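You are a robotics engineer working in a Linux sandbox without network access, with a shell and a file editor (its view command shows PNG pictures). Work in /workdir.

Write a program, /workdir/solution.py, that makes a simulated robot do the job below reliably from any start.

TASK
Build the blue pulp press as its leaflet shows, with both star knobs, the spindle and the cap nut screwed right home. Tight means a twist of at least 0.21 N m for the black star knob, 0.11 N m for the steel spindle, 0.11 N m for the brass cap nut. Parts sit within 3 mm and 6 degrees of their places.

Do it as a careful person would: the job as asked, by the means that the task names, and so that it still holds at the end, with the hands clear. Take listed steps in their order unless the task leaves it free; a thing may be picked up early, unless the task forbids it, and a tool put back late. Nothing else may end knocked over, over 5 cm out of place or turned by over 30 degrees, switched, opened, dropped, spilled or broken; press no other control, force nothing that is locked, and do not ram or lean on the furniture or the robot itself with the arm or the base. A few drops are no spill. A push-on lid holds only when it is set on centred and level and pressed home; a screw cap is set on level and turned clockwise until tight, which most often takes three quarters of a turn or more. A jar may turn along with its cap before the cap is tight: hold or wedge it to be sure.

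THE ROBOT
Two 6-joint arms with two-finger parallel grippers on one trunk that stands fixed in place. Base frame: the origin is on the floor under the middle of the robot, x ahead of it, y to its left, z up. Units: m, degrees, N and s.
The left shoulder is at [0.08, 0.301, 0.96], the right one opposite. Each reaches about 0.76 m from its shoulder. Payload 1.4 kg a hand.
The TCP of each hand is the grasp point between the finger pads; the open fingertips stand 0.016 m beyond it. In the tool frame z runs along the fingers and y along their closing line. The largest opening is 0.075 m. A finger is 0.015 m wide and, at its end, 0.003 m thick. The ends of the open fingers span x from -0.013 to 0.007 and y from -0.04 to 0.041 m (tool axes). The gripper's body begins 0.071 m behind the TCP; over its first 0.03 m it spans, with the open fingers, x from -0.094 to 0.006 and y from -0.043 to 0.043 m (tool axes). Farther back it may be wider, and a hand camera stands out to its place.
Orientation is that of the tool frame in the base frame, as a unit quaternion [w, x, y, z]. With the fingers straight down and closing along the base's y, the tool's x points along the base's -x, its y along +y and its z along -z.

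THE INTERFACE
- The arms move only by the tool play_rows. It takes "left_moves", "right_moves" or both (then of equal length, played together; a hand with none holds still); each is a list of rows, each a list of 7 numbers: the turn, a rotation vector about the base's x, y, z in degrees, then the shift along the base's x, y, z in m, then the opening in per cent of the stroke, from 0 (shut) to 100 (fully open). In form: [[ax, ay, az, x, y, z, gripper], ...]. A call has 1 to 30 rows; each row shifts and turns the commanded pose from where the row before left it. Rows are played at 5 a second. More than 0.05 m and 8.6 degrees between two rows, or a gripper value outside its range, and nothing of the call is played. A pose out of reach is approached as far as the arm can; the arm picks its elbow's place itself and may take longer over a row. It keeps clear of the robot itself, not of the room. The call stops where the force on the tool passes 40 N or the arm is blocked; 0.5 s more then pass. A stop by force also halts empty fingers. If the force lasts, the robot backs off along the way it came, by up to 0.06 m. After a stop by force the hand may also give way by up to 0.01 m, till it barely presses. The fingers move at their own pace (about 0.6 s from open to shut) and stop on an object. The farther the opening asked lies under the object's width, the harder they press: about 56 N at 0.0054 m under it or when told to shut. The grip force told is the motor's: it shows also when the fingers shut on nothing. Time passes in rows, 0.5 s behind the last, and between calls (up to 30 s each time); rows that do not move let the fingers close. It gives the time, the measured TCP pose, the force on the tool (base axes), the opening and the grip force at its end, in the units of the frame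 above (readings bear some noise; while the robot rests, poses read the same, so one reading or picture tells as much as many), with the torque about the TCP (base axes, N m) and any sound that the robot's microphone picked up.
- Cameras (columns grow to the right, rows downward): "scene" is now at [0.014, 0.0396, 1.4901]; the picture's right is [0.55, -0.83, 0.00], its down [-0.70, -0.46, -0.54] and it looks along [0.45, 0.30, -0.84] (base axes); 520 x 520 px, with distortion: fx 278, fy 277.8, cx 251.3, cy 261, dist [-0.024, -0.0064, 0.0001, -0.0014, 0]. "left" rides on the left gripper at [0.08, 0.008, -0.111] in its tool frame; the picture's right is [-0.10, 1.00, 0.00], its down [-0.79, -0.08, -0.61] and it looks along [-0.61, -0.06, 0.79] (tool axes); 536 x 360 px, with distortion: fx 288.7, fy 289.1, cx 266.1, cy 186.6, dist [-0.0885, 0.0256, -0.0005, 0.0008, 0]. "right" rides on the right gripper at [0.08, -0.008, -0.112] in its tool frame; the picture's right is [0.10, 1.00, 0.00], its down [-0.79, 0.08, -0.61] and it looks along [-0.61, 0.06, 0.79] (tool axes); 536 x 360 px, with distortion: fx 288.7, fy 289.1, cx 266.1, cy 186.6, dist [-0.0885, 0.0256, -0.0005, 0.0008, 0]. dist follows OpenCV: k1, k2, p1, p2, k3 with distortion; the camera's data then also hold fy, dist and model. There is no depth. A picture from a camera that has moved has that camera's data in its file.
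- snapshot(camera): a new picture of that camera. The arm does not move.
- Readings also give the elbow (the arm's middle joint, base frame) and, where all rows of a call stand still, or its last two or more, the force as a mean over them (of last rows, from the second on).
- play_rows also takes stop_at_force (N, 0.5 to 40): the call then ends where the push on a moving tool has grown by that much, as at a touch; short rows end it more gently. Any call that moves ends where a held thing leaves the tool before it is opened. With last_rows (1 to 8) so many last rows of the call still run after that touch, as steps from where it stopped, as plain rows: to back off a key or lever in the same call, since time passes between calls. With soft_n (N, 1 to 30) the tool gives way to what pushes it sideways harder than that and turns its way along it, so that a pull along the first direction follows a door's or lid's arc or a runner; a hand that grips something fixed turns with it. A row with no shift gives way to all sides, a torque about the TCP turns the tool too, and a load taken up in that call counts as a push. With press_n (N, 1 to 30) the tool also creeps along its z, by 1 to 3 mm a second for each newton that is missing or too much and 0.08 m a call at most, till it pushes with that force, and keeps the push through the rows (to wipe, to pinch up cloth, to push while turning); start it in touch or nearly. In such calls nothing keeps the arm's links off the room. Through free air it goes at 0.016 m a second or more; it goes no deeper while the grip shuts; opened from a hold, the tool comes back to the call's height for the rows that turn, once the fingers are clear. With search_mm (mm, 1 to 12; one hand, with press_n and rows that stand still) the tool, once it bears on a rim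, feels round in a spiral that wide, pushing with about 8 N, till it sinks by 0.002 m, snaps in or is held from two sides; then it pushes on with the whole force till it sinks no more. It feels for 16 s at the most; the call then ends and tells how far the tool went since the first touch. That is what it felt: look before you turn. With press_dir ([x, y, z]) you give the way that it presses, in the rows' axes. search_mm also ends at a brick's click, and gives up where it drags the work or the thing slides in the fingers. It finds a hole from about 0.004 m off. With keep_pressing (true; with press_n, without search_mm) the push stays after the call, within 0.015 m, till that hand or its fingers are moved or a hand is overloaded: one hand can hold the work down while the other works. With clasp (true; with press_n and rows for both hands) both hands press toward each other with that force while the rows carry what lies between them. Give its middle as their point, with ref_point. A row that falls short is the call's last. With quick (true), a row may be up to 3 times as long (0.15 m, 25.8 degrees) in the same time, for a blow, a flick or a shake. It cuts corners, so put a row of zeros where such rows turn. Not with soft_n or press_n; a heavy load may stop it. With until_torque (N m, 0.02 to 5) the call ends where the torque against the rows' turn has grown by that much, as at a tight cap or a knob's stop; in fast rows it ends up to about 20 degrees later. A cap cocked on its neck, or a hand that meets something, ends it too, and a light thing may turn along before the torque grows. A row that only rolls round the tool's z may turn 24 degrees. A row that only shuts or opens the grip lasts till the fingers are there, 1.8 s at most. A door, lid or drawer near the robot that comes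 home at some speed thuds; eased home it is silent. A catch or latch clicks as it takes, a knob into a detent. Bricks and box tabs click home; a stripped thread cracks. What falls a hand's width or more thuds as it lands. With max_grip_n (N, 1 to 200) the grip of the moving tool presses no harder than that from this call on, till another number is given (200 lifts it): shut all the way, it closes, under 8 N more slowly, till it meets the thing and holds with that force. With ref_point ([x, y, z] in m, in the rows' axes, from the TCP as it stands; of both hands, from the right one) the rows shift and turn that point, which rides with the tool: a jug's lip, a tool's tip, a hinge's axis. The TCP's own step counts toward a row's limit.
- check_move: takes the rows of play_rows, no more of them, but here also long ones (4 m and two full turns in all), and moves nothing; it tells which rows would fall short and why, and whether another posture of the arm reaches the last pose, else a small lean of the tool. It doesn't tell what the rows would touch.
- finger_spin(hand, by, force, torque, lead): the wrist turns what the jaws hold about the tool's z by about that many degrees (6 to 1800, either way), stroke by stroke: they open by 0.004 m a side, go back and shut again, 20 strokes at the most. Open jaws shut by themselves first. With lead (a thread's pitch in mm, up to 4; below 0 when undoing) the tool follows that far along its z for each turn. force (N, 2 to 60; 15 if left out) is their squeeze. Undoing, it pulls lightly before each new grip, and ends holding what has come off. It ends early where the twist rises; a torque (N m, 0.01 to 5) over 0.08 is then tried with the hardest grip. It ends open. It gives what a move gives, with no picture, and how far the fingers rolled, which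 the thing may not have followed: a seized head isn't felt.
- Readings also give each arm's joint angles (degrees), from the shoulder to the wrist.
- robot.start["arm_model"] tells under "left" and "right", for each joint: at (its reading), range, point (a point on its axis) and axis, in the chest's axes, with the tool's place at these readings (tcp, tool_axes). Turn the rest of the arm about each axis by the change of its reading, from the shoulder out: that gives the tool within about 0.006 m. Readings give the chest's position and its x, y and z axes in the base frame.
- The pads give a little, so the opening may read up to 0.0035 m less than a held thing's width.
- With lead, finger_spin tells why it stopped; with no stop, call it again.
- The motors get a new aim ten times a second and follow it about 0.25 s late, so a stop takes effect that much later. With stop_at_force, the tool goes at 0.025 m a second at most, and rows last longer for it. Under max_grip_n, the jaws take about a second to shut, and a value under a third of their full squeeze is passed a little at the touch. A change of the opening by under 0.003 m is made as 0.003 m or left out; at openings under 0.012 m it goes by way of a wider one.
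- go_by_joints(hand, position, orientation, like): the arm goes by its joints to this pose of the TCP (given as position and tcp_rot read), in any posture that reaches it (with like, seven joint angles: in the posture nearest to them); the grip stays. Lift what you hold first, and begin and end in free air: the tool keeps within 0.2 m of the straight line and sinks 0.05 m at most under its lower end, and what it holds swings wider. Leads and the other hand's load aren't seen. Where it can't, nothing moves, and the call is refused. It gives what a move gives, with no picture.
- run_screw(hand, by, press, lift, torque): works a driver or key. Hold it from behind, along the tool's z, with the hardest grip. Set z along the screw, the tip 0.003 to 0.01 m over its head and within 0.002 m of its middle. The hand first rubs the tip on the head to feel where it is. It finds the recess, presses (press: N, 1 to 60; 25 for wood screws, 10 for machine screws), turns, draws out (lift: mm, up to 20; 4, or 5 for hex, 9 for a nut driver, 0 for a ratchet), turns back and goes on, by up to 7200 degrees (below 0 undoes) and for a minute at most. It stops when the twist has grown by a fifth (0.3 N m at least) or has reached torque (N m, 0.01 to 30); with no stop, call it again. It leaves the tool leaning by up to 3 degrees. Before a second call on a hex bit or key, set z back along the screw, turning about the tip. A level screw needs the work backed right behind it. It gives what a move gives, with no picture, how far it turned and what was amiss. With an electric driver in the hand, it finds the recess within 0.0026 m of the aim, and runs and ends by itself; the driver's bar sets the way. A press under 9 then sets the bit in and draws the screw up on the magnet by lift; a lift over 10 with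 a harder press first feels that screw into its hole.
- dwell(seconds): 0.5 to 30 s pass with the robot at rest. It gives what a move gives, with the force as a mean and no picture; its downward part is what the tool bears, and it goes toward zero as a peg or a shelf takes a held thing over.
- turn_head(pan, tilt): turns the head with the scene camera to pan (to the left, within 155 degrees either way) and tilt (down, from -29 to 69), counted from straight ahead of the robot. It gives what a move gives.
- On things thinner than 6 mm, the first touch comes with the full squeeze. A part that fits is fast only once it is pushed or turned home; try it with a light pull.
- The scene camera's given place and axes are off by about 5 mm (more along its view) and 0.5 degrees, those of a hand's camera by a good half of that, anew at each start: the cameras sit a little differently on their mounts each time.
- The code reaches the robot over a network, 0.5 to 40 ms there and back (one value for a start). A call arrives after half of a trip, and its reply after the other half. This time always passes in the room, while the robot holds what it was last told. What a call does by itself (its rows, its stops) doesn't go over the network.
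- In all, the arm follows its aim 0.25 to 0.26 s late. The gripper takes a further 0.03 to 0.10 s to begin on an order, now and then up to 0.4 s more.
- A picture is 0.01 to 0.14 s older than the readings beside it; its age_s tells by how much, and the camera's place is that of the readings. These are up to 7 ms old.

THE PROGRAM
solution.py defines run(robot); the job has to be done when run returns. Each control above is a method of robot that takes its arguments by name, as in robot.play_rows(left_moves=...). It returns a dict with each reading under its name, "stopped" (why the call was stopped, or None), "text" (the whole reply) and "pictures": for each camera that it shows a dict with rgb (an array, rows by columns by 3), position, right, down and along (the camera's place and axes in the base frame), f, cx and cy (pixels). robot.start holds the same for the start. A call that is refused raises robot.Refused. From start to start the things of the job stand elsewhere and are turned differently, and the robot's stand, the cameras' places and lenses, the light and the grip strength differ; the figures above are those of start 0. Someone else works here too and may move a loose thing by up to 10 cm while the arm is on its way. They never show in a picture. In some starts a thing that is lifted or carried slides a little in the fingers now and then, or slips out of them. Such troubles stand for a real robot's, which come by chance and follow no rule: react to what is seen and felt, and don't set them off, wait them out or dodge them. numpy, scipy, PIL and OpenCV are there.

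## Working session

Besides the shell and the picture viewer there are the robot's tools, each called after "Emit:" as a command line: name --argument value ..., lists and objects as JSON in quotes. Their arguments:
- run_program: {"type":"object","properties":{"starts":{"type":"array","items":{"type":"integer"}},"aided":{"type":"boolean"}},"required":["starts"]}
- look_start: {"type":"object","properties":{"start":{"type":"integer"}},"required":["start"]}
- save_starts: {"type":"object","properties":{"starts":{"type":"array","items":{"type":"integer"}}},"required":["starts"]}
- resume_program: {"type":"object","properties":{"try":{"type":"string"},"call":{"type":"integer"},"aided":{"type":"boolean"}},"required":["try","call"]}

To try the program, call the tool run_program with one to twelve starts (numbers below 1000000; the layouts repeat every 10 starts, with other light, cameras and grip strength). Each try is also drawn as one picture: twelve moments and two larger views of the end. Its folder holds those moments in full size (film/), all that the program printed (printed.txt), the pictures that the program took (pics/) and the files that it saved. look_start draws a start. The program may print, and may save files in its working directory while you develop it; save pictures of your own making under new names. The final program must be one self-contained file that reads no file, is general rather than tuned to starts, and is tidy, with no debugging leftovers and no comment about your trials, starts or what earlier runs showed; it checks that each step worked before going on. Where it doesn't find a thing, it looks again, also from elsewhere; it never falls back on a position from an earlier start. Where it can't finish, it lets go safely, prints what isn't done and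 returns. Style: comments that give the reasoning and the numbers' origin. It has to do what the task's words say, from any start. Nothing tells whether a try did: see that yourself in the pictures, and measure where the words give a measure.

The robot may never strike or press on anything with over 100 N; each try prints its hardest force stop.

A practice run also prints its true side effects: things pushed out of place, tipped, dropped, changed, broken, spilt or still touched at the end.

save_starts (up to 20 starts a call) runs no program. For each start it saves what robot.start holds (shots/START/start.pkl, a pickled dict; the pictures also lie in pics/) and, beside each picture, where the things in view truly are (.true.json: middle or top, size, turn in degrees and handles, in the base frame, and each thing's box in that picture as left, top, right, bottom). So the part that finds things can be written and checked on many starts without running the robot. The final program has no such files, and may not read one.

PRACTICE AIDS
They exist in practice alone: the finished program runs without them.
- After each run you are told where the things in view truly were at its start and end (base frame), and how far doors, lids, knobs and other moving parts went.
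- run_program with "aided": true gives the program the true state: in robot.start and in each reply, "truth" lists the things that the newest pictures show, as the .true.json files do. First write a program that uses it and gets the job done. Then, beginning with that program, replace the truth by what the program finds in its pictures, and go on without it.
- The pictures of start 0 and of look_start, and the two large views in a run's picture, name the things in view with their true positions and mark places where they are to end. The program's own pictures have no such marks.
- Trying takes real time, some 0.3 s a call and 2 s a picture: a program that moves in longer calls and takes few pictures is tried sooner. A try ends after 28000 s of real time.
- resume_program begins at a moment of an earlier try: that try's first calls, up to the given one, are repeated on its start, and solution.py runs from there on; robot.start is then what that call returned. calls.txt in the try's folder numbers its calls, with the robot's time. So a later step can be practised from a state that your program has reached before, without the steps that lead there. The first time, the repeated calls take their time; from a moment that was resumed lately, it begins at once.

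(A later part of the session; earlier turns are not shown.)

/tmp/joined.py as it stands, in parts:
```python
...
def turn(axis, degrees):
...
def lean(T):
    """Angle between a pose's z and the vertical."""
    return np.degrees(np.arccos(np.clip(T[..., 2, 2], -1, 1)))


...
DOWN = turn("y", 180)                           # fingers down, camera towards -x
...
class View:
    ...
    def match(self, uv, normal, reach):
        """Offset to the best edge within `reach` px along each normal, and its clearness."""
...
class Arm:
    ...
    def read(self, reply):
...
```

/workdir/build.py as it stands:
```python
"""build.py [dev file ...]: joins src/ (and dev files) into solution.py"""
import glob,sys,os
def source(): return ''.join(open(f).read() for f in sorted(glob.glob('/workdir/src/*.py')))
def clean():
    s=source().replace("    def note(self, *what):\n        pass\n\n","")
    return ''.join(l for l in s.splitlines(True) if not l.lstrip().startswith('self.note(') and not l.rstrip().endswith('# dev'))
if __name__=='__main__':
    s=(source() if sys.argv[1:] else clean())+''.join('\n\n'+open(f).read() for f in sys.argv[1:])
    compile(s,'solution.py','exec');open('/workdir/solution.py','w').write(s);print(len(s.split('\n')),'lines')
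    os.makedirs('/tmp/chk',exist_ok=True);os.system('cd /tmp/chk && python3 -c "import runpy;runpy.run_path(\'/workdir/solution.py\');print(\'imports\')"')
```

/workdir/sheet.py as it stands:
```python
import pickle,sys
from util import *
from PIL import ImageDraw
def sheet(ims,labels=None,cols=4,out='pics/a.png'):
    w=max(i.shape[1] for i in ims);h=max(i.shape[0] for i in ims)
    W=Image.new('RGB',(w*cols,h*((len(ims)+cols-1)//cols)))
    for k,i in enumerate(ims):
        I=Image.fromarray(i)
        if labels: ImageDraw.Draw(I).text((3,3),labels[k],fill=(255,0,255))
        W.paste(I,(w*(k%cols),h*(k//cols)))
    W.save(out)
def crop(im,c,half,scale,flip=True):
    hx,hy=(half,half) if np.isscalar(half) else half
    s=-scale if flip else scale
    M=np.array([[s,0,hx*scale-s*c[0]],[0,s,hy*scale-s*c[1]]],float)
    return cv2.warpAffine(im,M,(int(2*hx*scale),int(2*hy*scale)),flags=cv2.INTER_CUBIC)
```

```bash
cd /workdir && cat src/40_vision.py; cat mock.py; cat u3.py
```

```text
# --------------------------------------------------------------------------- pictures

class View:
    """A picture, the frame of its camera, and the hands and arms that stood in its way."""

    def __init__(self, picture, camera, hands, balls):
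        self.rgb, self.camera, self.hands, self.balls = picture["rgb"], camera, hands, balls
        self.focal = np.array([picture["f"], picture["fy"]])
        self.middle = np.array([picture["cx"], picture["cy"]])
        self.lens = picture["dist"]
        self.size = np.array(self.rgb.shape[1::-1])
        self.slope = slopes(self.rgb)

    @property
    def eye(self):
        return self.camera.T[:3, 3]

    def project(self, P):
        """Pixels of points; those behind the camera or far aside land outside the picture."""
        C = carried(inverse(self.camera.T), P)
        xy = C[..., :2] / np.maximum(C[..., 2:], 1e-6)
        x, y, rr = xy[..., 0], xy[..., 1], np.square(xy).sum(-1)
        k1, k2, p1, p2, k3 = self.lens
        bent = (xy * (1 + rr * (k1 + rr * (k2 + rr * k3)))[..., None]
                + np.stack([2 * p1 * x * y + p2 * (rr + 2 * x * x),
                            2 * p2 * x * y + p1 * (rr + 2 * y * y)], -1))
        return np.where((rr < 2.2)[..., None], bent * self.focal + self.middle, -99.0)

    def inside(self, uv):
        return ((uv > 3) & (uv < self.size - 4)).all(-1)

    def shows(self, P, things):
        """Which of the points are in the picture with nothing in front of them."""
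        shown = self.inside(self.project(P))
        shown[shown] = in_sight(P[shown], self.eye, self.hands + list(things), self.balls)
        return shown

    def edges(self, thing, things):
        """A thing's visible edge points, their pixels, the normals there, and how much each
        counts: samples that lie within 3 px of each other tell nothing new."""
        T = thing.T
        P, tangent = thing.shape.edges(carried(inverse(T), self.eye))
        P, tangent = carried(T, P), tangent @ T[:3, :3].T
        shown = self.shows(P, things)
        P, tangent = P[shown], tangent[shown]
        uv = self.project(P)
        along = (self.project(P + 0.1 * EDGE_STEP * tangent) - uv) * 10
        return P, uv, unit(along)[:, ::-1] * [-1, 1], np.minimum(norm(along) / 3, 1)

    def contrast(self, uv, normal):
        """The colour's slope across and along the expected edges."""
        gx, gy = (sampled(g, uv) for g in self.slope)
        nx, ny = normal[..., :1], normal[..., 1:]
        return norm(gx * nx + gy * ny), norm(gx * ny - gy * nx)

    def match(self, uv, normal, reach):
        """Offset to the best edge within `reach` px along each normal, and its clearness."""
        offsets = np.arange(-reach, reach + 0.01, 0.5)
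        a, b = self.contrast(uv[:, None] + offsets[:, None] * normal[:, None], normal[:, None])
        peak = np.zeros(a.shape, bool)
        peak[:, 1:-1] = (a[:, 1:-1] > a[:, :-2]) & (a[:, 1:-1] >= a[:, 2:])
        merit = (peak & (a > 1.5 * b)) * np.minimum(a, CLEAR_EDGE)
        merit = merit * np.exp(-2 * (offsets / reach) ** 2)
        i, j = np.arange(len(uv)), merit.argmax(1).clip(1, len(offsets) - 2)
        before, top, after = a[i, j - 1], a[i, j], a[i, j + 1]
        summit = 0.25 * (before - after) / np.minimum(before - 2 * top + after, -1e-9)
        found = merit[i, j] > 0
        return (np.where(found, offsets[j] + summit, 0),
                found * np.clip((top - FAINT_EDGE) / (CLEAR_EDGE - FAINT_EDGE), 0, 1))


# Slopes as a share of the local brightness for each px: the cameras' grain stays under the
# first figure, and the outline of a white part on the white table reaches about half the second.
FAINT_EDGE, CLEAR_EDGE = 0.02, 0.09


def slopes(rgb):
    smooth = cv2.GaussianBlur(rgb.astype(np.float32), (0, 0), 0.7)
    level = cv2.GaussianBlur(smooth.mean(2), (0, 0), 3)[..., None] + 30
    return [cv2.Scharr(smooth, -1, *d) / (32 * level) for d in ((1, 0), (0, 1))]


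def sampled(image, uv):
    """An image's values at a table of pixels."""
    return cv2.remap(image, uv.astype(np.float32), None, cv2.INTER_LINEAR)


def in_sight(P, eye, things, balls):
    clear = (passing(P, eye, balls[:, :3]) > balls[:, 3]).all(1)
    for thing in things:
        clear[clear] = ~thing.hides(P[clear], eye)
    return clear


def spread(turns=(0, 0, 0), shifts=(0, 0, 0)):
    """How far a frame may be off: one column of twist for each unit of its prior."""
    return np.diag(np.r_[np.broadcast_to(turns, 3), np.broadcast_to(shifts, 3) * MM])


def fit(views, subjects, things, freedom, reaches=(8, 8, 5, 5, 3, 3, 2, 2)):
    """Moves the frames in `freedom` till the subjects' edges lie on those of the pictures.

    `things` may hide them. Returns the share of each subject's edges that was found, the
    length of edge in view (in samples), and each frame's remaining covariance.
    """
    ends = np.cumsum([A.shape[1] for A in freedom.values()])
    blocks = {frame: slice(end - A.shape[1], end)
              for (frame, A), end in zip(freedom.items(), ends)}
    state = np.zeros(ends[-1])
    for reach in reaches:
        rows, offsets, weights = [np.zeros((0, len(state)))], [[]], [[]]
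        found, in_view = dict.fromkeys(subjects, 0), dict.fromkeys(subjects, 1e-9)
        for view, thing in itertools.product(views, subjects):
            P, uv, normal, share = view.edges(thing, things)
            if len(P) == 0:
                continue
            offset, clear = view.match(uv, normal, reach)
            found[thing] += share @ ((np.abs(offset) < 1) * np.minimum(4 * clear, 1))
            in_view[thing] += share.sum()
            pull = np.stack([((view.project(P + 1e-5 * e) - uv) * normal).sum(1) / 1e-5
                             for e in np.eye(3)], 1)
            J = np.zeros((len(P), len(state)))
            for sign, chain in ((1, thing.chain()), (-1, view.camera.chain())):
                for frame in (f for f in chain if f in freedom):
                    lever = np.radians(np.cross(P - frame.T[:3, 3], pull))
                    J[:, blocks[frame]] += sign * np.c_[lever, pull] @ freedom[frame]
            rows.append(J), offsets.append(offset), weights.append(share * clear)
        J, offset, weight = map(np.concatenate, (rows, offsets, weights))
        step = np.zeros(len(state))
        for _ in range(4):
            w = weight / (1 + ((offset - J @ step) / (reach / 4)) ** 2)
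            information = J.T @ (J * w[:, None]) + np.eye(len(state))
            step = np.linalg.solve(information, J.T @ (w * offset) - state)
        state += step
        changes = {f: inverse(f.T) @ nudged(f.T, A @ step[blocks[f]]) for f, A in freedom.items()}
        for frame, change in changes.items():
            frame.local = squared(frame.local @ change)
    doubt = np.linalg.inv(information)
    return ({t: found[t] / in_view[t] for t in subjects}, in_view,
            {f: A @ doubt[blocks[f], blocks[f]] @ A.T for f, A in freedom.items()})


def hunt(views, subjects, things, frame, twists):
    """Gives `frame` the one of many small twists that lays most edges on the pictures'. The
    largest has to gain 8 clear samples, so that grain alone moves nothing."""
    motions = nudged(frame.T, twists) @ inverse(frame.T)
    size = norm(twists / np.diag(spread(1, 1))) ** 2
    merit = -4 * CLEAR_EDGE * size / size.max()
    for view in views:
        riding = frame in view.camera.chain()
        for thing in subjects:
            P, _, normal, share = view.edges(thing, things)
            every = max(1, len(P) // 120)
            if len(P):
                uv = view.project(carried(inverse(motions) if riding else motions, P[::every]))
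                a, b = view.contrast(uv, normal[None, ::every])
                merit += every * np.clip(a - b, 0, CLEAR_EDGE / 2) @ share[::every]
    frame.T = nudged(frame.T, twists[merit.argmax()])


def twist_grid(*directions):
    """All sums of multiples: each direction is (twist, how many times either way)."""
    counts = grid(*[np.arange(-n, n + 1) for _, n in directions])
    return sum(np.outer(c, twist) for c, (twist, _) in zip(counts, directions))


def turning(axis, degrees, about=np.zeros(3)):
    """A small turn as a twist; `about` is its centre, from the frame's origin."""
    return degrees * np.r_[axis, np.radians(np.cross(about, axis))]


def sliding(axis, mm):
    return np.r_[0, 0, 0, np.asarray(axis) * mm * MM]
"""mock.py layout...: runs the job on a kinematic stand-in (no pictures, no contacts)"""
from off import *
import solution as S, traceback
LAY=pickle.load(open('/workdir/lays.pkl','rb'))
class Stop(Exception):pass
class Mock:
    class Refused(Exception):pass
    def __init__(s,n):
        s.start=pickle.load(open(f'/workdir/shots/{n}/start.pkl','rb'));s.r=dict(s.start,stopped=None);s.t=0;s.calls=0;s.pics=0
        s.cmd={};s.q={};s.width=0
        for k,side in SIDES.items():
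            w,x,y,z=s.start[k+'_tcp_rot'];s.cmd[k]=pose(Rotation.from_quat([x,y,z,w]).as_matrix(),s.start[k+'_position']);s.q[k]=joints_for(side,s.cmd[k])
    def snapshot(s,camera): s.pics+=1;return s.start
    def go_by_joints(s,hand,position,orientation,like=None):
        w,x,y,z=orientation;s.cmd[hand]=pose(Rotation.from_quat([x,y,z,w]).as_matrix(),position);s.calls+=1;return dict(s.r)
    def play_rows(s,**k):
        s.calls+=1;s.r=dict(s.r,stopped=None)
        for nm,side in SIDES.items():
            rows=k.get(nm+'_moves') or []
            assert len(rows)<=30
            for row in rows:
                row=np.array(row);assert norm(row[:3])<=8.6 and norm(row[3:6])<=.05 and 0<=row[6]<=100
                s.cmd[nm]=nudged(s.cmd[nm],row[:6]);a=joints_for(side,s.cmd[nm])
                f=np.array([.45,.3+2.4*norm((s.cmd[nm][:3,3]-shoulder(side))[:2]),1,.8,.85,.8]);s.q[nm]=np.clip(s.q[nm],a-f,a+f);s.t+=.2
            if rows:
                s.t+=.5;T=tool_pose(side,s.q[nm]);x,y,z,w=Rotation.from_matrix(T[:3,:3]).as_quat()
                s.r[nm+'_tcp_rot']=[w,x,y,z];s.r[nm+'_position']=T[:3,3];s.r[nm+'_grip_width']=max(row[6]*.00075,s.width)if row[6]==0 else row[6]*.00075
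                s.r[nm+'_moment']=[0,0,.7 if len(rows)==3 and row[6]==0 else 0]
        return s.r
def fake_fit(views,subjects,things,freedom,*a): return {t:1 for t in subjects},{t:100 for t in subjects},{}
S.fit=fake_fit;S.hunt=lambda *a:None;S.slopes=lambda r:None
S.Survey.match_spindle=lambda s,*a:(9,s.named('spindle')[0]);S.Survey.find_again=lambda s,t:(s.missing.discard(t),print('AGAIN',t.name,end=' | '))
S.print=lambda *a:None
class J(Job):
    def note(s,kind,*a):
        if kind in os.environ.get('K','plan,staging,strokes,mishap').split(','): print(kind[:3],*[round(x,2) if isinstance(x,float) else x for x in a if not isinstance(x,(View,Thing))],end=' | ')
    def recover(s,thing,seat):
        if s.setbacks>1:raise Mishap('x') if s.setbacks<0 else Stop()
        Job.recover(s,thing,seat)
    def surround(s,arm,thing,grasp,*a): s.robot.width=grasp.width-.001;return Job.surround(s,arm,thing,grasp,*a)
    def advance(s,thing,seat):
        if thing.name in os.environ.get('N',thing.name).split(','):
            try:return Job.advance(s,thing,seat)
            except (Mishap,Stop) as e:
                print('FAIL',thing.name,e)
                for a in s.arms:a.held=None
        thing.attach(s.base);thing.T=seat.T;return True
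    def rake(s,thing,p): print('RAKE',thing.name,bool(p.hoe),(p.start[:3,3]*1e3).round(),((p.end-p.start)[:3,3]*1e3).round(),end=' | ');Job.rake(s,thing,p)
def job(n):
    R=Mock(n);s=J(R);s.base=Thing('base',SHAPES['base'],LAY[n]['base']);s.things=[s.base]+[Thing(a,SHAPES[a],T) for a,T in LAY[n]['things']];s.table=s.base.T[2,3]
    for a in s.arms:
        T=shift(*shoulder(a.side));a.stand=a.usual_stand=nudged(T,np.array([0,-1.1,0,0,0,0]))@inverse(T);a.renew();s.park(a)
    s.stake_out();return s
if __name__=='__main__':
  for n in map(int,sys.argv[1:]):
    s=job(n);t0=time.time();print('layout',n)
    try:s.build();s.finish()
    except Exception:traceback.print_exc()
    print('  t',round(s.robot.t),'calls',s.robot.calls,'pics',s.robot.pics,'cpu',round(time.time()-t0))
import re,glob,sys,collections
T=collections.defaultdict(list)
for f in sorted(glob.glob('runs/02[4-8]_*/dev.txt')):
    name=None;n=0;last=-1
    for l in open(f):
        m=re.match(r'\[(\d+)\] (\w+) (.*)',l)
        if not m:continue
        c,k,rest=int(m[1]),m[2],m[3]
        if k=='plan':name=rest.split()[0];tilt=rest.split()[3];n=0;ds=[]
        if k=='depth':
            if c>last+1:n+=1
            last=c;ds.append(round(float(rest.split()[0])*1e3,1))
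        if k=='seat':T[name].append((n,f[5:-8],tilt,ds,rest))
        if k=='mishap' and "won't go in" in rest:T[name].append((99,f[5:-8],tilt,ds,''))
for k,v in T.items():
    print(k,sorted(collections.Counter(x[0] for x in v).items()))
    for x in v:
        if x[0]>2:print('    ',*x)
print(sorted(float(x[4].strip('[]').split()[-1]) for x in T['knob'] if x[4]))
print(sorted(x[3][-1] for x in T['knob'] if x[4]))
print(sorted(float(x[4].strip('[]').split()[-1]) for x in T['nut'] if x[4]))
print(sorted(x[3][-1] for x in T['nut'] if x[4]))
```

```bash
cd /workdir && python3 - <<'E'
from off import *
for t in (25,-25):
    T=turn("y",-t)@DOWN
    print(t,T[:3,2].round(2),T[2,0].round(2),lean(T))
E
grep -rn "tools\[..., 2, 0\]" old/ src | head; ls old; grep -h " plan " runs/02[4-8]_*/dev.txt | awk '$NF=="True"{print $3,($6<0?"back":"fwd")}' | sort | uniq -c; grep -h " strokes " runs/028_*/dev.txt | awk '{print $3,$6}' | sort | uniq -c
```

```text
25 [ 0.42  0.   -0.91] -0.42 155.0
-25 [-0.42  0.   -0.91] 0.42 155.0
old/src_027/75_planning.py:93:        good *= 1 + 0.5 * np.minimum(tools[..., 2, 0], 0)
src/75_planning.py:95:        good *= 1 + 0.5 * np.minimum(tools[..., 2, 0], 0)
friction_exp.py
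src_020
src_024
src_024b
src_025
src_026
src_027
v2
v3
     31 basket fwd
     10 cup back
     30 cup fwd
     30 disc fwd
      3 dish back
     32 dish fwd
      3 knob back
     61 knob fwd
     27 nut fwd
      1 pillar back
     62 pillar fwd
     33 ram fwd
      8 spindle back
     34 spindle fwd
      1 wheel back
     26 wheel fwd
      2 yoke back
     29 yoke fwd
      2 knob 10
      1 knob 15
      2 knob 20
      4 knob 25
      5 knob 30
      2 knob 35
      2 knob 45
      1 knob 5
      1 knob 55
      2 nut 20
      2 nut 35
      5 nut 40
      1 nut 45
      1 nut 50
      1 spindle 10
      1 spindle 30
      3 spindle 35
      1 spindle 40
      2 spindle 45
      1 spindle 50
```

```bash
cd /workdir && cat src/45_search.py; cat off.py; diff old/src_026/75_planning.py src/75_planning.py | head -60
```

```text
# ------------------------------------------------------------ finding things on the table

# Ranges of brightness, warmth (log red over blue) and greenness, with the table as white.
MATERIALS = {
    "blue": ((0.15, 0.6), (-1.1, -0.4), (-0.05, 0.22)),
    "wood": ((0.4, 1.05), (0.35, 0.95), (-0.02, 0.14)),
    "brass": ((0.3, 1.3), (0.45, 2.5), (0.14, 0.8)),
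    "red": ((0.15, 0.55), (0.6, 1.7), (-0.8, -0.22)),
    "black": ((-1, 0.35), (-0.25, 0.25), (-0.12, 0.18)),
    "steel": ((0.2, 2), (-0.25, 0.25), (-0.06, 0.22)),
    "white": ((0.55, 1.5), (-0.12, 0.12), (-0.06, 0.06)),
}
MADE_OF = dict(base="blue", yoke="blue", holder="wood", ram="wood", nut="brass", wheel="red",
               knob="black", cup="white", disc="white", dish="steel", basket="steel",
               pillar="steel", spindle="steel")


def tints(view, centre):
    """A picture's brightness, warmth and greenness against the table round `centre`."""
    x, y = grid(*[np.linspace(-0.3, 0.3, 40)] * 2)
    P = centre + np.c_[x, y, 0 * x]
    smooth = cv2.GaussianBlur(view.rgb.astype(np.float32), (0, 0), 0.8)
    uv = view.project(P[view.shows(P, [])])
    seen = sampled(smooth, uv[None])[0] if len(uv) > 50 else smooth.reshape(-1, 3)
    seen = seen[np.argsort(seen.sum(1))]
    rgb = smooth / np.median(seen[int(0.55 * len(seen)):int(0.9 * len(seen))], 0)
    r, g, b = np.log(rgb + 0.02).transpose(2, 0, 1)
    return np.dstack([rgb.mean(2), r - b, g - (r + b) / 2])


def likeness(tint, material):
    """1 inside a material's ranges, fading to 0 just outside."""
    low, high = np.array(MATERIALS[material], np.float32).T
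    return np.clip(1 - (np.maximum(low - tint, tint - high) / [0.08, 0.1, 0.04]).max(-1), 0, 1)


def innards(shape):
    """Points well inside a shape: from any side they show its colour."""
    low, high = shape.skin.min(0), shape.skin.max(0)
    P = np.random.default_rng(0).uniform(low, high, (4000, 3))
    depth = -shape.distance(P)
    return P[depth > min(0.5 * depth.max(), 3 * MM)][:40]


def unblocked(view, known, table):
    """Where a picture shows neither the robot itself nor things that are known."""
    u, v = grid(*[np.arange(1.5, n, 4) for n in view.size])
    lens = np.c_[np.diag(view.focal), view.middle]
    xy = cv2.undistortPoints(np.c_[u, v][:, None], np.r_[lens, [[0, 0, 1]]], view.lens)[:, 0]
    rays = unit(np.c_[xy, np.ones(len(xy))]) @ view.camera.T[:3, :3].T
    far = (view.eye[2] - table) / np.maximum(-rays[:, 2:], 0.2)
    clear = in_sight(view.eye + rays * far, view.eye, view.hands + list(known), view.balls)
    clear = np.float32(clear.reshape(len(set(u)), -1).T)
    return cv2.resize(cv2.erode(clear, np.ones((3, 3)), borderValue=0), tuple(view.size))


class Chart:
    """Pictures laid on level planes over the table and averaged. An edge or a colour stays
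    sharp only on the plane at its own height, so a shape can be slid over all of them."""

    CELL = 2 * MM

    def __init__(self, views, origin, size, known=()):
        self.views, self.origin = views, origin
        self.cells = (np.array(size) / (4 * self.CELL)).astype(int) * 4
        self.tints = [tints(v, origin[:3, 3]) for v in views]
        self.open = [unblocked(v, known, origin[2, 3]) for v in views]
        self.layers = {}

    def place(self, i, j, z=0.0):
        """The pose of cell (i, j), which counts along the origin's x and y."""
        middle = (self.cells - 1) / 2
        return self.origin @ shift((i - middle[0]) * self.CELL, (j - middle[1]) * self.CELL, z)

    def laid(self, z):
        """For each picture, its pixels on the plane at height z and how much they count."""
        i, j = np.meshgrid(*[np.arange(1.5, n, 4) for n in self.cells], indexing="ij")
        P = self.place(i, j, z)[..., :3, 3]
        for view, clear in zip(self.views, self.open):
            uv = view.project(P).astype(np.float32)
            sight = view.eye - P
            detail = view.focal[0] * MM * np.sqrt(np.abs(sight[..., 2]) / norm(sight) ** 3)
            weight = cv2.erode(np.float32(sampled(clear, uv) * np.minimum(detail, 0.8)),
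                               np.ones((3, 3)))
            yield [cv2.resize(a, tuple(self.cells[::-1])) for a in (uv, weight)]

    def layer(self, z, cue):
        """The mean over the pictures of a cue on the plane at z mm."""
        if (z, cue) not in self.layers:
            total, weights = 0, 0.05
            for view, tint, (uv, weight) in zip(self.views, self.tints, self.laid(z * MM)):
                if cue == "edges":
                    # Complex numbers, their angle twice that of the edge's normal.
                    gy, gx = slopes(sampled(view.rgb, uv))
                    xx, yy, xy = (cv2.GaussianBlur((a * b).sum(2), (0, 0), 0.7)
                                  for a, b in ((gx, gx), (gy, gy), (gx, gy)))
                    value = (xx - yy + 2j * xy) / (xx + yy + (2 * FAINT_EDGE) ** 2)
                elif cue == "glints":
                    # Bare steel is full of small lights and darks; shadows are smooth.
                    busy = np.minimum(np.hypot(*map(norm, view.slope)) / CLEAR_EDGE, 1)
                    bare = cv2.erode(np.float32(likeness(tint, "steel")), np.ones((3, 3)))
                    value = sampled(cv2.GaussianBlur(busy * bare, (0, 0), 1), uv)
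                elif cue == "vivid":
                    value = np.float32(norm(sampled(tint, uv)[..., 1:] - [0, 0.05]) > 0.4)
                else:
                    value = likeness(sampled(tint, uv), cue)
                total, weights = total + value * weight, weights + weight
            self.layers[z, cue] = (np.complex64 if cue == "edges" else np.float32)(total / weights)
        return self.layers[z, cue]

    def slide(self, cue, P, factors=1):
        """For each cell, the mean of a cue at points P from it, each times its factor."""
        total, step = np.zeros(self.cells, np.complex64), 4 if cue == "edges" else 8
        for p, factor in zip(P, np.complex64(factors * np.ones(len(P)))):
            layer = self.layer(step * int(round(p[2] / MM / step)), cue)
            d = np.rint(p[:2] / self.CELL).astype(int).clip(-self.cells, self.cells)
            here, there = (tuple(map(slice, np.maximum(e, 0), self.cells + np.minimum(e, 0)))
                           for e in (-d, d))
            total[here] += layer[there] * factor
        return total.real / len(P)

    def candidates(self, name, rest, yaws, count):
        """The likeliest poses of a part that rests as in `rest`, turned by one of the yaws."""
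        shape = SHAPES[name]
        above = carried(inverse(rest), carried(rest, shape.centre) + [0, 0, 1])
        P, tangent = shape.edges(above)
        keep = ~shape.hides(P, above) & (np.abs(tangent @ rest[2, :3]) < 0.4)
        every = 1 + keep.sum() // 100
        P, tangent, inner = P[keep][::every], tangent[keep][::every], innards(shape)
        a = np.linspace(0, 2 * np.pi, 30, endpoint=False)
        round_it = shape.centre + np.c_[0 * a, 30 * np.sin(a), 58 * np.cos(a)] * MM
        merit = []
        for T in turn("z", np.array(yaws, float)) @ rest:
            if name == "spindle":
                # It mirrors the table and is too small to show an outline from afar.
                merit.append(self.slide("glints", carried(T, inner))
                             - self.slide("glints", carried(T, round_it)))
            else:
                factors = -np.exp(-2j * np.radians(bearing(tangent @ T[:3, :3].T)))
                hue = self.slide(MADE_OF[name], carried(T, inner[:12]))
                merit.append(self.slide("edges", carried(T, P), factors) * np.minimum(hue / 0.6, 1))
        best, yaw, found = np.max(merit, 0), np.array(yaws)[np.argmax(merit, 0)], []
        while len(found) < count and best.max() > 0.03:
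            i, j = np.unravel_index(best.argmax(), best.shape)
            found.append(self.place(i, j) @ turn("z", yaw[i, j]) @ rest)
            cv2.circle(best, (int(j), int(i)), int(0.6 * shape.radius / self.CELL), 0, -1)
        return found

    def colour_share(self, thing, things):
        """How much of a thing has its material's colour, where it is in sight."""
        P, shares = carried(thing.T, innards(thing.shape)), [[0]]
        for view, tint in zip(self.views, self.tints):
            uv = view.project(P[view.shows(P, things)])
            if len(uv):
                shares.append(likeness(sampled(tint, uv[None])[0], MADE_OF[thing.name]))
        return np.concatenate(shares).mean()


# The spindle mirrors the table, so that its outline alone is too faint to go by. These weights
# were fitted to pictures of it and of its look-alikes. Each row is for 100 samples of a region;
# the columns are for being in sight at all, vivid colour, fine detail, a tint unlike that of
# the surroundings, and slopes along and across the axis (for edges: their normal).
SPINDLE_WEIGHTS = np.float32([[-3.3, 0.0, 2.5, 3.1, 4.1, 0.0],      # thread
                              [-0.1, -1.8, 0.2, 2.8, 0.0, -1.3],    # collar
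                              [-1.0, -1.5, 1.0, 3.3, 0.0, 2.2],     # shaft and tip
                              [-0.6, 1.5, 0.0, -0.4, -2.7, -0.4],   # the 6 mm round it
                              [-2.0, 1.1, 4.4, -2.4, 10.9, -1.6]])  # edges


def steel_cues(view, things, table):
    """Two images: the first four cues of SPINDLE_WEIGHTS, and the products of the slopes.
    Other colourless things and the leaflet are blanked out."""
    blur = lambda image, width: cv2.GaussianBlur(np.float32(image), (0, 0), width)
    tint, level = tints(view, table), np.log(view.rgb.mean(2) + 20)
    grey = np.float32(likeness(tint, "steel"))
    bare = cv2.erode(grey, np.ones((3, 3)))
    detail = blur(np.square(blur(level, 0.8) - blur(level, 2)), 1)
    green = np.uint8(np.clip(128 + 400 * tint[..., 2], 0, 255))
    unlike = np.minimum(np.abs(np.float32(green) - cv2.medianBlur(green, 41)) / 24, 1)
    plain = [t for t in things if MADE_OF.get(t.name, "white") in ("white", "black", "steel")]
    clear, (gx, gy) = unblocked(view, plain, table[2]), view.slope
    return (np.dstack([clear, clear * (1 - grey), clear * bare * detail / (detail + 0.03 ** 2),
                       clear * bare * unlike]),
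            np.dstack([clear * bare * blur((a * b).sum(2), 0.7)
                       for a, b in ((gx, gx), (gy, gy), (gx, gy))]))


def spindle_regions(T, eye):
    """Points 1.5 mm apart on a plane through the spindle that faces the eye, and which of
    its regions is seen at each."""
    middle, eye = SHAPES["spindle"].centre, carried(inverse(T), eye)
    aside = unit(np.cross([0, 0, 1], middle - eye))
    a, b = np.mgrid[-35:36, -14:15] * 1.5 * MM
    P = middle + np.outer(a, np.cross(unit(middle - eye), aside)) + np.outer(b, aside)
    rays, region = 0.12 * unit(P - eye), np.full(len(P), -1)
    upwards = list(zip(SHAPES["spindle"].solids, (0, 0, 1, 2, 2)))
    for (solid, _), number in upwards[::1 if eye[2] > middle[2] else -1]:       # the nearest last
        region[solid.blocks(P - rays / 2, rays, 0)] = number
    apart = cv2.distanceTransform(np.uint8(region < 0).reshape(a.shape), cv2.DIST_L2, 3).ravel()
    region[(apart > 0) & (apart < 4.5)] = 3
    return carried(T, P[region >= 0]), region[region >= 0]


def spindle_merits(view, cues, things, poses, moves):
    """A table of the evidence for the spindle at each pose, shifted by each of the moves.
    One close picture gives 6 to 18 where it is, and seldom over 4 by chance."""
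    merits = np.zeros((len(poses), len(moves)))
    for merit, T in zip(merits, poses):
        spindle = Thing("spindle", SHAPES["spindle"], T)
        P, region = spindle_regions(T, view.eye)
        shown, middle = view.shows(P, things), carried(T, spindle.shape.centre)
        if shown.any() and view.inside(view.project(middle)):
            _, edges, normals, _ = view.edges(spindle, things + [spindle])
            axis = unit(view.project(middle + MM * T[:3, 2]) - view.project(middle))
            x, y = np.float32(np.r_[np.tile(axis, (shown.sum(), 1)), normals]).T
            uv = (np.r_[view.project(P[shown]), edges]
                  + (view.project(middle + moves) - view.project(middle))[:, None])
            xx, yy, xy = sampled(cues[1], uv).transpose(2, 0, 1)
            along = np.maximum(xx * x * x + yy * y * y + 2 * xy * x * y, 0)
            slope = np.dstack([along, np.maximum(xx + yy - along, 0)])
            seen = np.dstack([sampled(cues[0], uv), slope / (slope + 0.06 ** 2)])
            weights = SPINDLE_WEIGHTS[np.r_[region[shown], np.full(len(edges), 4)]]
            merit += seen.reshape(len(moves), -1) @ weights.ravel() / 100
    return merits
"""offline helpers: from off import *"""
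import sys,types,pickle,json,glob,time,os
import build
_m=types.ModuleType('solution');sys.modules['solution']=_m
open('/tmp/joined.py','w').write(build.source())
exec(compile(build.source(),'/tmp/joined.py','exec'),_m.__dict__)
globals().update({k:v for k,v in _m.__dict__.items() if not k.startswith('__')})
from sheet import sheet,crop
np.set_printoptions(suppress=True,precision=2,linewidth=170)
class Still:
    def __init__(s,n): s.start=pickle.load(open(f'/workdir/shots/{n}/start.pkl','rb'))
    def snapshot(s,camera): return s.start
def true_things(T):
    out=[]
    for t in T:
        n=t['name'].split()[-1]
        if n not in SHAPES: continue
        c=np.array(t['centre']);Y=turn('z',t.get('yaw',0)+0.)
        if n=='spindle' and t.get('tilt',0)>30: P=shift(*c)@Y@turn('y',-t['tilt'])@at(z=-43)
        else:
            z=t['foot_top_z'][0] if 'foot_top_z' in t else c[2]-SHAPES[n].centre[2]
            P=shift(c[0],c[1],z)@Y@at(y={'base':29.5,'dish':14}.get(n,0))
        out.append(Thing(n,SHAPES[n],P))
    return out
def shot_truth(n):
    th={}
    for c in ['scene','left','right']:
        for t in json.load(open(f'/workdir/shots/{n}/pics/000_{c}.true.json'))['things']: th[(t['name'],tuple(t['centre']))]=t
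    return list(th.values())
def overlay(v,subjects,things,sc=2,gamma=0.75,box=None):
    im=cv2.resize((255*(v.rgb/255.)**gamma).astype(np.uint8),None,fx=sc,fy=sc,interpolation=cv2.INTER_CUBIC)
    for t in subjects:
        P,uv,n,sh=v.edges(t,things)
        if not len(P):continue
        d,w=v.match(uv,n,2)
        for p,ok in zip(uv,(abs(d)<1)&(w>0.1)):
            x,y=((p+.5)*sc-.5).round().astype(int);im[y:y+2,x:x+2]=(0,255,0) if ok else (255,0,0)
    if box is not None:
        c=((v.project(box[0])+.5)*sc).astype(int);h=int(box[1]*sc);im=cv2.getRectSubPix(im,(2*h,2*h),(float(c[0]),float(c[1])))
    return im
import builtins;builtins.SOL=_m.__dict__
def _ss(s,d): s.__dict__.update(d);s.slope=slopes(s.rgb)
View.__setstate__=_ss
class Up(pickle.Unpickler):
    def persistent_load(s,k): return SHAPES[k[1:]] if k[0]=='S' else TRUNK if k=='T' else None
def load(f): return Up(open(f,'rb')).load()
8a9
> FOOT = np.array([0, 0, 10 * MM])    # where a pillar meets a part that it is to draw along
46c47,48
<         row[:] = grasp.worth * (SHAPES[name].distance(P).reshape(len(SPINS), -1) > balls[:, 3]).all(1)
---
>         clear = SHAPES[name].distance(P).reshape(len(SPINS), -1) > balls[:, 3]
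>         row[:] = grasp.worth * clear.all(1)
51a54
>     thing: Thing
59a63,70
> class Pull(NamedTuple):
>     """A stroke that draws a part nearer, with the shut fingertips or with a pillar's foot."""
>     arm: Arm
>     hoe: Carry              # the pillar's, or None
>     start: np.ndarray       # poses of the hook, counted from the part's origin
>     end: np.ndarray
> 
> 
66,70c77,80
<         it can't, and 1 with 15 degrees to each joint's limit and 8 mm round the hand. The elbow
<         gets more: near full stretch it opens by a degree for each mm that the goal is off."""
<         Q = arm.joints(np.array([tools, raised(tools, rise / 2), raised(tools, rise), shift(z=rise) @ tools]))
<         bend = Q[..., 2] - arm.offset[2] - CROOK
<         ease = np.minimum((arm.leeway(Q) - 2) / 13, (bend - 12) / 24).min(0).clip(0, 1)
---
>         it can't, and 1 with supple joints and 8 mm round the hand."""
>         Q = arm.joints(np.array([tools, raised(tools, rise / 2), raised(tools, rise),
>                                  shift(z=rise) @ tools]))
>         ease = supple(arm, Q).min(0).clip(0, 1)
81,82c91,93
<         # A tilt of 25 degrees reaches well and leaves the camera a good view. Pads that lean
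<         # by over 30 degrees can't get round a lying part, but for a shaft that has room under it.
---
>         # A tilt of 25 degrees reaches well and leaves the camera a good view; tilted backwards,
>         # it looks straight down and can't tell heights. Pads that lean by over 30 degrees can't
>         # get round a lying part, but for a shaft that has room under it.
84c95,97
<         good *= np.abs(tools[..., 2, 1]) < [[0.8 * (lean(T) > 45) if g.width == SHAFT else 0.5] for g in found]
---
>         good *= 1 + 0.5 * np.minimum(tools[..., 2, 0], 0)
>         good *= np.abs(tools[..., 2, 1]) < [[0.8 * (lean(T) > 45) if g.width == SHAFT else 0.5]
>                                             for g in found]
90c103,104
<         return table * self.dice.uniform(1 - min(0.25 * self.setbacks, 0.8), 1, table.shape[:2] + (1,))
---
>         chance = min(0.25 * self.setbacks, 0.8)
>         return table * self.dice.uniform(1 - chance, 1, table.shape[:2] + (1,))
128c142,143
<             held[self.arms.index(begun.arm), [g is begun.grasp for g in found], SPINS == begun.spin] = 1
---
>             row = [grasp is begun.grasp for grasp in found]
>             held[self.arms.index(begun.arm), row, SPINS == begun.spin] = 1
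134c149,150
<             onward = [max(onward[i], *[0.6 * min(link(a, b).max(), more) for b, more in zip(tables, onward)])
---
>             onward = [max(onward[i], *[0.6 * min(link(a, b).max(), more)
>                                        for b, more in zip(tables, onward)])
136c152,154
<             merit = [0.6 * np.sqrt(link(start, a).max() * more) for a, more in zip(tables, onward)]
---
```

```bash
cd /workdir && python3 - <<'E'
import re,glob,collections
T=collections.defaultdict(list)
for f in sorted(glob.glob('runs/02[4-8]_*/dev.txt')):
    for l in open(f):
        m=re.match(r'\[(\d+)\] (\w+) (.*)',l)
        if not m:continue
        c,k,rest=int(m[1]),m[2],m[3]
        if k=='plan':name=rest.split()[0];pl=rest
        if k=='seat':T[name].append(-float(rest.strip('[]').split()[-1]))
        if k=='seat' and name=='spindle':print(f[5:-8],pl)
for k,v in T.items(): v=sorted(v);print(k,len(v),v[:3],v[len(v)//2],v[-5:])
E
grep -n "spot knob\|again\|mishap\| plan " runs/028_start136/dev.txt | tail -40
```

```text
024_start50 spindle 0.52 0 60 0.0000 210.00 True
024_start53 spindle 0.70 0 70 0.0000 262.50 True
024_start54 spindle 0.78 1 60 7.50 270.00 True
024_start55 spindle 0.51 0 60 352.50 30.00 True
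024_start56 spindle 0.77 0 55 337.50 67.50 True
024_start57 spindle 0.78 1 55 345.00 142.50 True
024_start59 spindle 0.66 0 70 0.0000 75.00 True
025_start65 spindle 0.48 0 60 345.00 30.00 True
025_start68 spindle 0.74 1 65 15.00 262.50 True
026_start80 spindle 0.59 0 -45 180.00 120.00 True
026_start81 spindle 0.78 0 55 15.00 45.00 True
026_start83 spindle 0.78 0 55 30.00 247.50 True
026_start84 spindle 0.76 1 65 7.50 97.50 True
026_start85 spindle 0.72 1 60 315.00 90.00 True
026_start86 spindle 0.59 1 55 345.00 135.00 True
028_start130 spindle 0.46 0 -45 180.00 120.00 True
028_start131 spindle 0.60 0 55 15.00 225.00 True
028_start132 spindle 0.60 0 50 52.50 52.50 True
028_start133 spindle 0.54 0 50 30.00 232.50 True
028_start134 spindle 0.60 1 50 15.00 277.50 True
028_start135 spindle 0.50 1 65 0.0000 97.50 True
028_start137 spindle 0.58 0 55 315.00 30.00 True
028_start138 spindle 0.51 1 55 0.0000 300.00 True
028_start139 spindle 0.56 0 60 15.00 15.00 True
cup 32 [-1.3, -0.8, -0.7] 0.1 [0.6, 0.6, 1.0, 1.9, 2.1]
dish 30 [-1.7, -0.9, -0.8] -0.1 [2.0, 2.0, 2.1, 2.5, 3.1]
disc 29 [-1.5, -1.4, -1.0] -0.2 [1.0, 1.1, 1.6, 5.2, 5.3]
basket 30 [-2.6, -1.5, -1.4] -0.4 [1.6, 1.6, 2.4, 2.6, 2.9]
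ram 30 [-1.4, -1.0, -0.5] 0.6 [1.4, 1.5, 1.8, 1.9, 2.4]
pillar 60 [-2.5, -1.0, -1.0] 0.6 [1.8, 1.9, 2.1, 2.2, 3.8]
yoke 29 [-1.3, -0.9, -0.8] 0.1 [0.7, 0.8, 1.6, 5.8, 8.3]
knob 56 [6.2, 6.2, 6.4] 7.4 [9.9, 10.5, 11.0, 11.4, 13.0]
spindle 24 [10.5, 10.7, 10.8] 11.4 [11.8, 11.8, 11.9, 11.9, 12.5]
wheel 24 [-0.8, -0.8, -0.2] 1.4 [2.1, 2.3, 2.7, 11.5, 13.9]
nut 23 [4.6, 5.1, 5.2] 6.3 [6.9, 7.2, 7.2, 7.3, 7.3]
424:[1108] again #150 False
426:[1108] mishap the knob is nowhere to be seen
431:[1119] mishap the knob is not where it was
433:[1133] spot knob 
434:[1133] again #154 False
435:[1133] spot knob 
436:[1133] again #155 False
437:[1137] spot knob 
438:[1137] again #156 False
439:[1137] spot knob 
440:[1137] again #157 False
441:[1162] spot knob 0 0.21 0 0.0995 0 0.21 90 0.21 90 0.11 90 0.17 90 0.0784 180 0.12 180 0.0906 180 0.11 180 0.0357 43 0.13 43 0.19 43 0.15 43 0.20
442:[1162] again #158 False
443:[1162] spot knob 0 0.21 0 0.0995 0 0.21 90 0.21 90 0.11 90 0.17 90 0.0784 180 0.12 180 0.0906 180 0.11 180 0.0357 43 0.13 43 0.19 43 0.15 43 0.20
444:[1162] again #159 False
445:[1186] spot knob 0 0.19 0 0.0934 0 0.12 90 0.16 90 0.15 90 0.12 90 0.0682 180 0.0930 180 0.21 180 0.0905 180 0.0104 43 0.0991 43 0.24 43 0.12 43 0.14
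446:[1186] again #160 False
447:[1186] spot knob 0 0.19 0 0.0934 0 0.12 90 0.16 90 0.15 90 0.12 90 0.0682 180 0.0930 180 0.21 180 0.0905 180 0.0104 43 0.0991 43 0.24 43 0.12 43 0.14
448:[1186] again #161 False
450:[1186] mishap the knob is nowhere to be seen
452:[1202] spot knob 
453:[1202] again #163 False
454:[1202] spot knob 
455:[1202] again #164 False
456:[1206] spot knob 
457:[1206] again #165 False
458:[1206] spot knob 
459:[1206] again #166 False
460:[1229] spot knob 0 0.33 0 0.17 0 0.0740 0 0.0797 90 0.15 90 0.17 90 0.0986 90 0.17 180 0.23 180 0.10 180 0.15 180 0.0133 43 0.13 43 0.17 43 0.19 43 0.11
461:[1229] again #167 False
462:[1229] spot knob 0 0.33 0 0.17 0 0.0740 0 0.0797 90 0.15 90 0.17 90 -0.0000 90 0.0986 180 0.23 180 0.10 180 0.15 180 0.0133 43 0.13 43 0.17 43 0.19 43 0.11
463:[1229] again #168 False
464:[1256] spot knob 0 0.31 0 0.17 0 0.10 0 0.14 90 0.15 90 0.18 90 0.0986 90 0.18 180 0.24 180 0.11 180 0.15 180 0.0492 43 0.13 43 0.11 43 0.14 43 0.0855
465:[1256] again #169 False
466:[1256] spot knob 0 0.31 0 0.17 0 0.10 0 0.14 90 0.15 90 0.18 90 0.0986 90 0.18 180 0.24 180 0.11 180 0.15 180 0.0492 43 0.13 43 0.11 43 0.14 43 0.0855
467:[1256] again #170 False
480:    self.find_again(thing)
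482:  File "solution.py", line 2947, in find_again
483:    try:_again(s,thing)
485:  File "solution.py", line 1736, in find_again
```

```bash
cd /workdir && python3 - <<'E'
import re,glob,collections
R=dict(knob=7.5,nut=6,spindle=11.4)
for f in sorted(glob.glob('runs/02[4-8]_*/dev.txt')):
    L=open(f).read().split('\n')
    for i,l in enumerate(L):
        m=re.match(r'\[(\d+)\] (\w+) (.*)',l)
        if not m:continue
        c,k,rest=int(m[1]),m[2],m[3]
        if k=='plan':name=rest.split()[0];pl=rest
        if k=='seat':
            h=-float(rest.strip('[]').split()[-1])
            if h-R.get(name,0)>2.3:
                print('##',f[5:-8],pl);print('\n'.join(x[:230] for x in L[i-3:i+5] if not x.startswith('   trim')))
E
```

```text
## 024_start53 wheel 0.97 1 40 75.00 150.00 True
[1257] miss [ 0.7 -0.1 -0.6 -0.6  0.6 -1.6]
[1258] depth 0.0092 [  0.4  -1.8 -76.7  -0.7   1.1 -24.8]
[1261] seat [  0.5   0.1 -76.3  -2.8  -0.3 -13.9]
[1266] sight #149 0.66 0.70
[1266] set wheel [-0.    0.34  1.19] 0.66 76.36 0.70
   truth [([0.515, -0.072, 0.936], 16.0, 0)]
== checkpoint wheel 1266 t 2352.9 wall 5484 cpu 245 MB 458
## 024_start55 basket 0.90 0 35 45.00 82.50 True
[373] miss [ 0.2  0.2  0.8 -0.1  0.2 -3.1]
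[374] depth 0.0038 [ -0.5  -0.4 -37.    1.5  -1.1 -10.2]
[380] seat [ -0.1   0.  -38.3   1.    0.2  -2.6]
[385] sight #58 0.77 0.61
[385] set basket [-0.9   0.19  0.06] 0.56 38.23 0.61
   truth [([0.51, -0.021, 0.826], 35.0, 0)]
== checkpoint basket 385 t 714.1 wall 1241 cpu 177 MB 423
## 024_start55 wheel 0.99 1 35 22.50 225.00 True
[1237] miss [-0.1  0.5 -0.7  0.4  0.1  2. ]
[1238] depth 0.0055 [ -0.3   0.2 156.6   0.2   0.1 -28.5]
[1245] seat [  0.7   0.4 156.3   1.5   0.6  -2.7]
[1250] sight #164 0.47 0.71
[1250] set wheel [-0.35  0.16  1.82] 0.19 -156.29 0.71
   truth [([0.51, -0.02, 0.936], 40.0, 0)]
== checkpoint wheel 1250 t 2480.2 wall 5376 cpu 310 MB 459
## 024_start56 yoke 0.92 0 30 7.50 7.50 True
[447] miss [-0.2 -0.   0.   1.   4.8 -1.9]
[448] depth 0.0061 [ -0.1  -1.   -0.    2.3   6.  -27.9]
[455] seat [ 2.2 -0.7 -0.3  3.2  6.  -5.8]
[460] sight #65 0.66 0.58
[460] set yoke [ 0.19  1.6  -0.64] 0.50 -0.25 0.58
   truth [([0.51, 0.131, 0.893], -90.0, 0)]
== checkpoint yoke 460 t 786.8 wall 1379 cpu 156 MB 477
## 024_start56 wheel 0.86 1 55 60.00 180.00 True
[1082] miss [-1.   1.6  0.1  0.5 -0.  -0.5]
[1083] depth 0.0036 [   1.     1.5 -119.8    0.6    0.2  -30.4]
[1090] seat [   0.6    2.7 -120.1   -2.    -1.8  -11.5]
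[1095] sight #135 0.68 0.61
[1095] set wheel [1.   0.43 0.51] 2.55 120.05 0.61
   truth [([0.51, 0.131, 0.936], -3.0, 0)]
== checkpoint wheel 1095 t 2109.8 wall 4679 cpu 221 MB 477
## 024_start58 disc 0.47 1 20 112.50 82.50 True
[214] miss [-2.1  0.3  5.4 -0.4  0.6 -2.3]
[215] depth 0.0051 [-1.6 -0.9 35.5  1.6  1.3 -3.9]
[221] seat [-0.6 -0.1 31.1 -1.1  0.2 -5.3]
[226] sight #27 0.79 0.84
[226] set disc [-0.84 -0.41 -0.12] 0.52 -31.11 0.84
   truth [([0.56, -0.121, 0.803], -113.0, 0)]
== checkpoint disc 226 t 440.8 wall 849 cpu 128 MB 454
## 024_start58 basket 0.86 1 45 135.00 82.50 True
[293] miss [-0.5  0.2 -0.1 -0.8  0.2 -3.5]
[294] depth 0.0052 [ 0.3 -0.7 52.4  1.7  1.3 -8.8]
[297] seat [ 0.1 -0.5 52.4 -0.8  0.2 -2.4]
[302] sight #36 0.74 0.63
[302] set basket [-1.4  -0.02 -0.11] 0.42 -52.35 0.63
   truth [([0.56, -0.121, 0.826], -7.0, 0)]
== checkpoint basket 302 t 545.4 wall 985 cpu 137 MB 454
## 024_start58 yoke 0.80 1 35 337.50 157.50 True
[489] miss [ 1.2 -2.7 -0.   2.4  0.7  3.6]
[490] depth 0.0063 [  4.1   1.8 179.9   0.6   0.3 -27.7]
[493] seat [ -0.9   0.8 179.2  -0.1  -0.1  -8.3]
[498] sight #66 0.71 0.78
[498] set yoke [ 0.12 -0.21 -0.23] 0.75 179.78 0.78
   truth [([0.56, -0.12, 0.893], 90.0, 0)]
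== checkpoint yoke 498 t 852.5 wall 1451 cpu 164 MB 476
## 024_start59 dish 0.92 0 0 82.50 82.50 True
[230] miss [ 0.5 -0.3 -0.1  0.1 -0.7 -0.3]
[231] depth 0.0038 [ 0.6 -0.9 -0.1 -1.2 -2.1 -4.7]
[235] seat [ 0.2 -0.1  0.2 -0.5 -0.7 -3.1]
[240] sight #36 0.76 0.83
[240] set dish [ 0.17  0.18 -0.06] 0.14 -0.88 0.83
   truth [([0.471, 0.301, 0.803], -46.0, 0)]
== checkpoint dish 240 t 501.7 wall 935 cpu 152 MB 478
## 025_start68 disc 0.47 1 20 75.00 82.50 True
[236] miss [ 0.8 -0.7 -0.3 -0.1 -0.1 -0.7]
[237] depth 0.0073 [ 1.  -1.7 -7.8  2.7  1.  -1.7]
[243] seat [ 0.8 -0.9 -7.8 -1.9 -0.8 -5.2]
[248] sight #26 0.77 0.87
[248] set disc [-0.41 -0.05  0.05] 0.89 7.78 0.87
   truth [([0.56, -0.12, 0.803], -74.0, 0)]
== checkpoint disc 248 t 481.0 wall 1174 cpu 143 MB 412
## 026_start84 basket 0.89 0 40 52.50 82.50 True
[252] depth 0.0021 [ -0.1  -0.1 -30.    0.3  -0.4 -11.9]
[253] depth 0.0046 [  0.4   0.1 -30.3  -1.3   0.9  -9.4]
[256] seat [  0.2   0.1 -30.4  -1.1   0.6  -2.9]
[261] sight #31 0.75 0.66
[261] set basket [-1.26  1.29 -0.69] 0.44 30.35 0.66
   truth [([0.51, -0.018, 0.826], -85.0, 0)]
== checkpoint basket 261 t 458.2 wall 778 cpu 108 MB 409
## 026_start84 knob 0.81 1 45 105.00 157.50 True
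[564] miss [-0.6 -2.3 -7.2  0.  -0.6 -1.7]
[565] depth 0.0077 [ -2.   -2.8 -69.    0.8   0.2  -8.3]
[571] seat [ -2.   -2.7 -69.    0.5  -0.1  -9.9]
[576] sight #74 0.76 0.73
[576] set knob [-0.06 -0.15 -0.31] 2.44 68.14 0.73
   truth before [([0.51, 0.055, 0.918], -173.0, 0), ([0.573, -0.385, 0.75], -144.0, 0)]
[576] strokes knob 0.58 0 45 120.00 120.00
## 026_start85 dish 0.64 1 45 52.50 52.50 True
[155] depth 0.0032 [ 0.8 -0.4 -0.2  1.5  0.2 -5.3]
[156] depth 0.0053 [-0.4  0.1  0.3 -0.1 -0.4 -3.2]
[158] seat [-0.4  0.1  0.2 -0.1 -0.5 -2.5]
[163] sight #16 0.73 0.73
[163] set dish [-0.09  0.73 -0.28] 0.14 3.21 0.73
   truth [([0.496, -0.02, 0.803], -87.0, 0)]
== checkpoint dish 163 t 309.0 wall 624 cpu 94 MB 401
## 026_start87 ram 1.00 0 30 112.50 22.50 True
[291] miss [ 0.4  0.4 -0.3 -0.4  0.2 -1.6]
[292] depth 0.0054 [  0.3  -0.3  89.7   0.7  -0.6 -40.6]
[295] seat [ 0.1 -0.2 90.1  0.7  0.8 -2.4]
[300] sight #38 0.72 0.61
[300] set ram [-0.34 -0.6   0.05] 0.61 -90.09 0.61
   truth [([0.51, 0.029, 0.84], 24.0, 0)]
== checkpoint ram 300 t 536.1 wall 837 cpu 107 MB 443
## 028_start131 knob 0.71 1 -40 195.00 7.50 True
[498] miss [-2.6  0.3 -2.3  0.   0.6  2.2]
[499] depth 0.0055 [  -1.5    4.4 -175.7    0.6   -0.5  -10.5]
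[505] seat [  -3.     3.6 -174.8    0.3   -0.5  -13. ]
[510] sight #69 0.71 0.83
[510] set knob [-0.35  0.18  0.17] 0.0938 175.65 0.83
   truth before [([0.51, -0.045, 0.918], 157.0, 0), ([0.617, -0.459, 0.75], -128.0, 0)]
[510] strokes knob 0.40 1 30 165.00 90.00
## 028_start132 pillar 0.56 1 50 60.00 120.00 True
[480] miss [ 0.8 -0.7 -0.2 -0.1 -0.  -0.3]
[481] depth 0.0040 [   0.4   -1.5  -60.2    0.     0.1 -110. ]
[488] seat [  0.   -1.3 -60.    3.1   1.6  -3.8]
[493] sight #63 0.70 0.75
[493] set pillar [-0.31 -0.41 -0.7 ] 0.23 59.98 0.75
   truth [([0.53, -0.418, 0.78], -93.0, 0), ([0.56, 0.005, 0.842], -110.0, 0)]
== checkpoint pillar 493 t 885.8 wall 1394 cpu 221 MB 454
## 028_start132 knob 0.51 1 50 37.50 150.00 True
[643] depth 0.0020 [  -0.3   -0.5 -116.    -0.1    0.5  -14. ]
[644] depth 0.0058 [  -0.4    0.1 -116.9    1.4   -1.3  -10.2]
[647] seat [  -0.3    0.3 -116.9    0.3    0.1  -11. ]
[652] sight #86 0.77 0.73
[652] set knob [ 0.1  -0.35 -0.13] 2.08 118.60 0.73
   truth before [([0.56, 0.005, 0.918], 170.0, 0), ([0.537, -0.294, 0.75], -72.0, 0)]
[652] strokes knob 0.33 0 45 97.50 82.50
## 028_start136 knob 0.86 0 -25 300.00 187.50 True
[658] miss [ 0.9  2.2  2.1 -0.2  0.1  2.1]
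[659] depth 0.0039 [ -1.4   2.2 115.4   0.7  -1.7 -12.1]
[664] seat [ -0.1   1.3 114.4  -0.3   0.8 -11.4]
[669] sight #91 0.51 0.21
[669] set knob [-0.88 -1.22 -2.55] 1.44 -114.24 0.21
   truth [([0.403, -0.233, 0.75], 136.0, 0), ([0.679, 0.038, 0.756], -63.0, 90)]
[669] mishap the knob is not seen in its place
## 028_start136 knob 0.35 0 -55 270.00 195.00 True
[901] miss [-0.4  1.9  1.6  0.  -0.2  1.2]
[902] depth 0.0050 [ -1.3   0.9  87.2   0.4  -0.1 -11. ]
[904] seat [ -1.1   1.2  87.3   0.5   0.1 -10.5]
[909] sight #123 0.74 0.30
[909] set knob [-0.37  0.07  0.21] 0.27 -85.61 0.30
   truth [([0.403, -0.233, 0.75], 136.0, 0), ([0.51, 0.205, 0.91], 1.0, 180)]
[909] mishap the knob is not seen in its place
```

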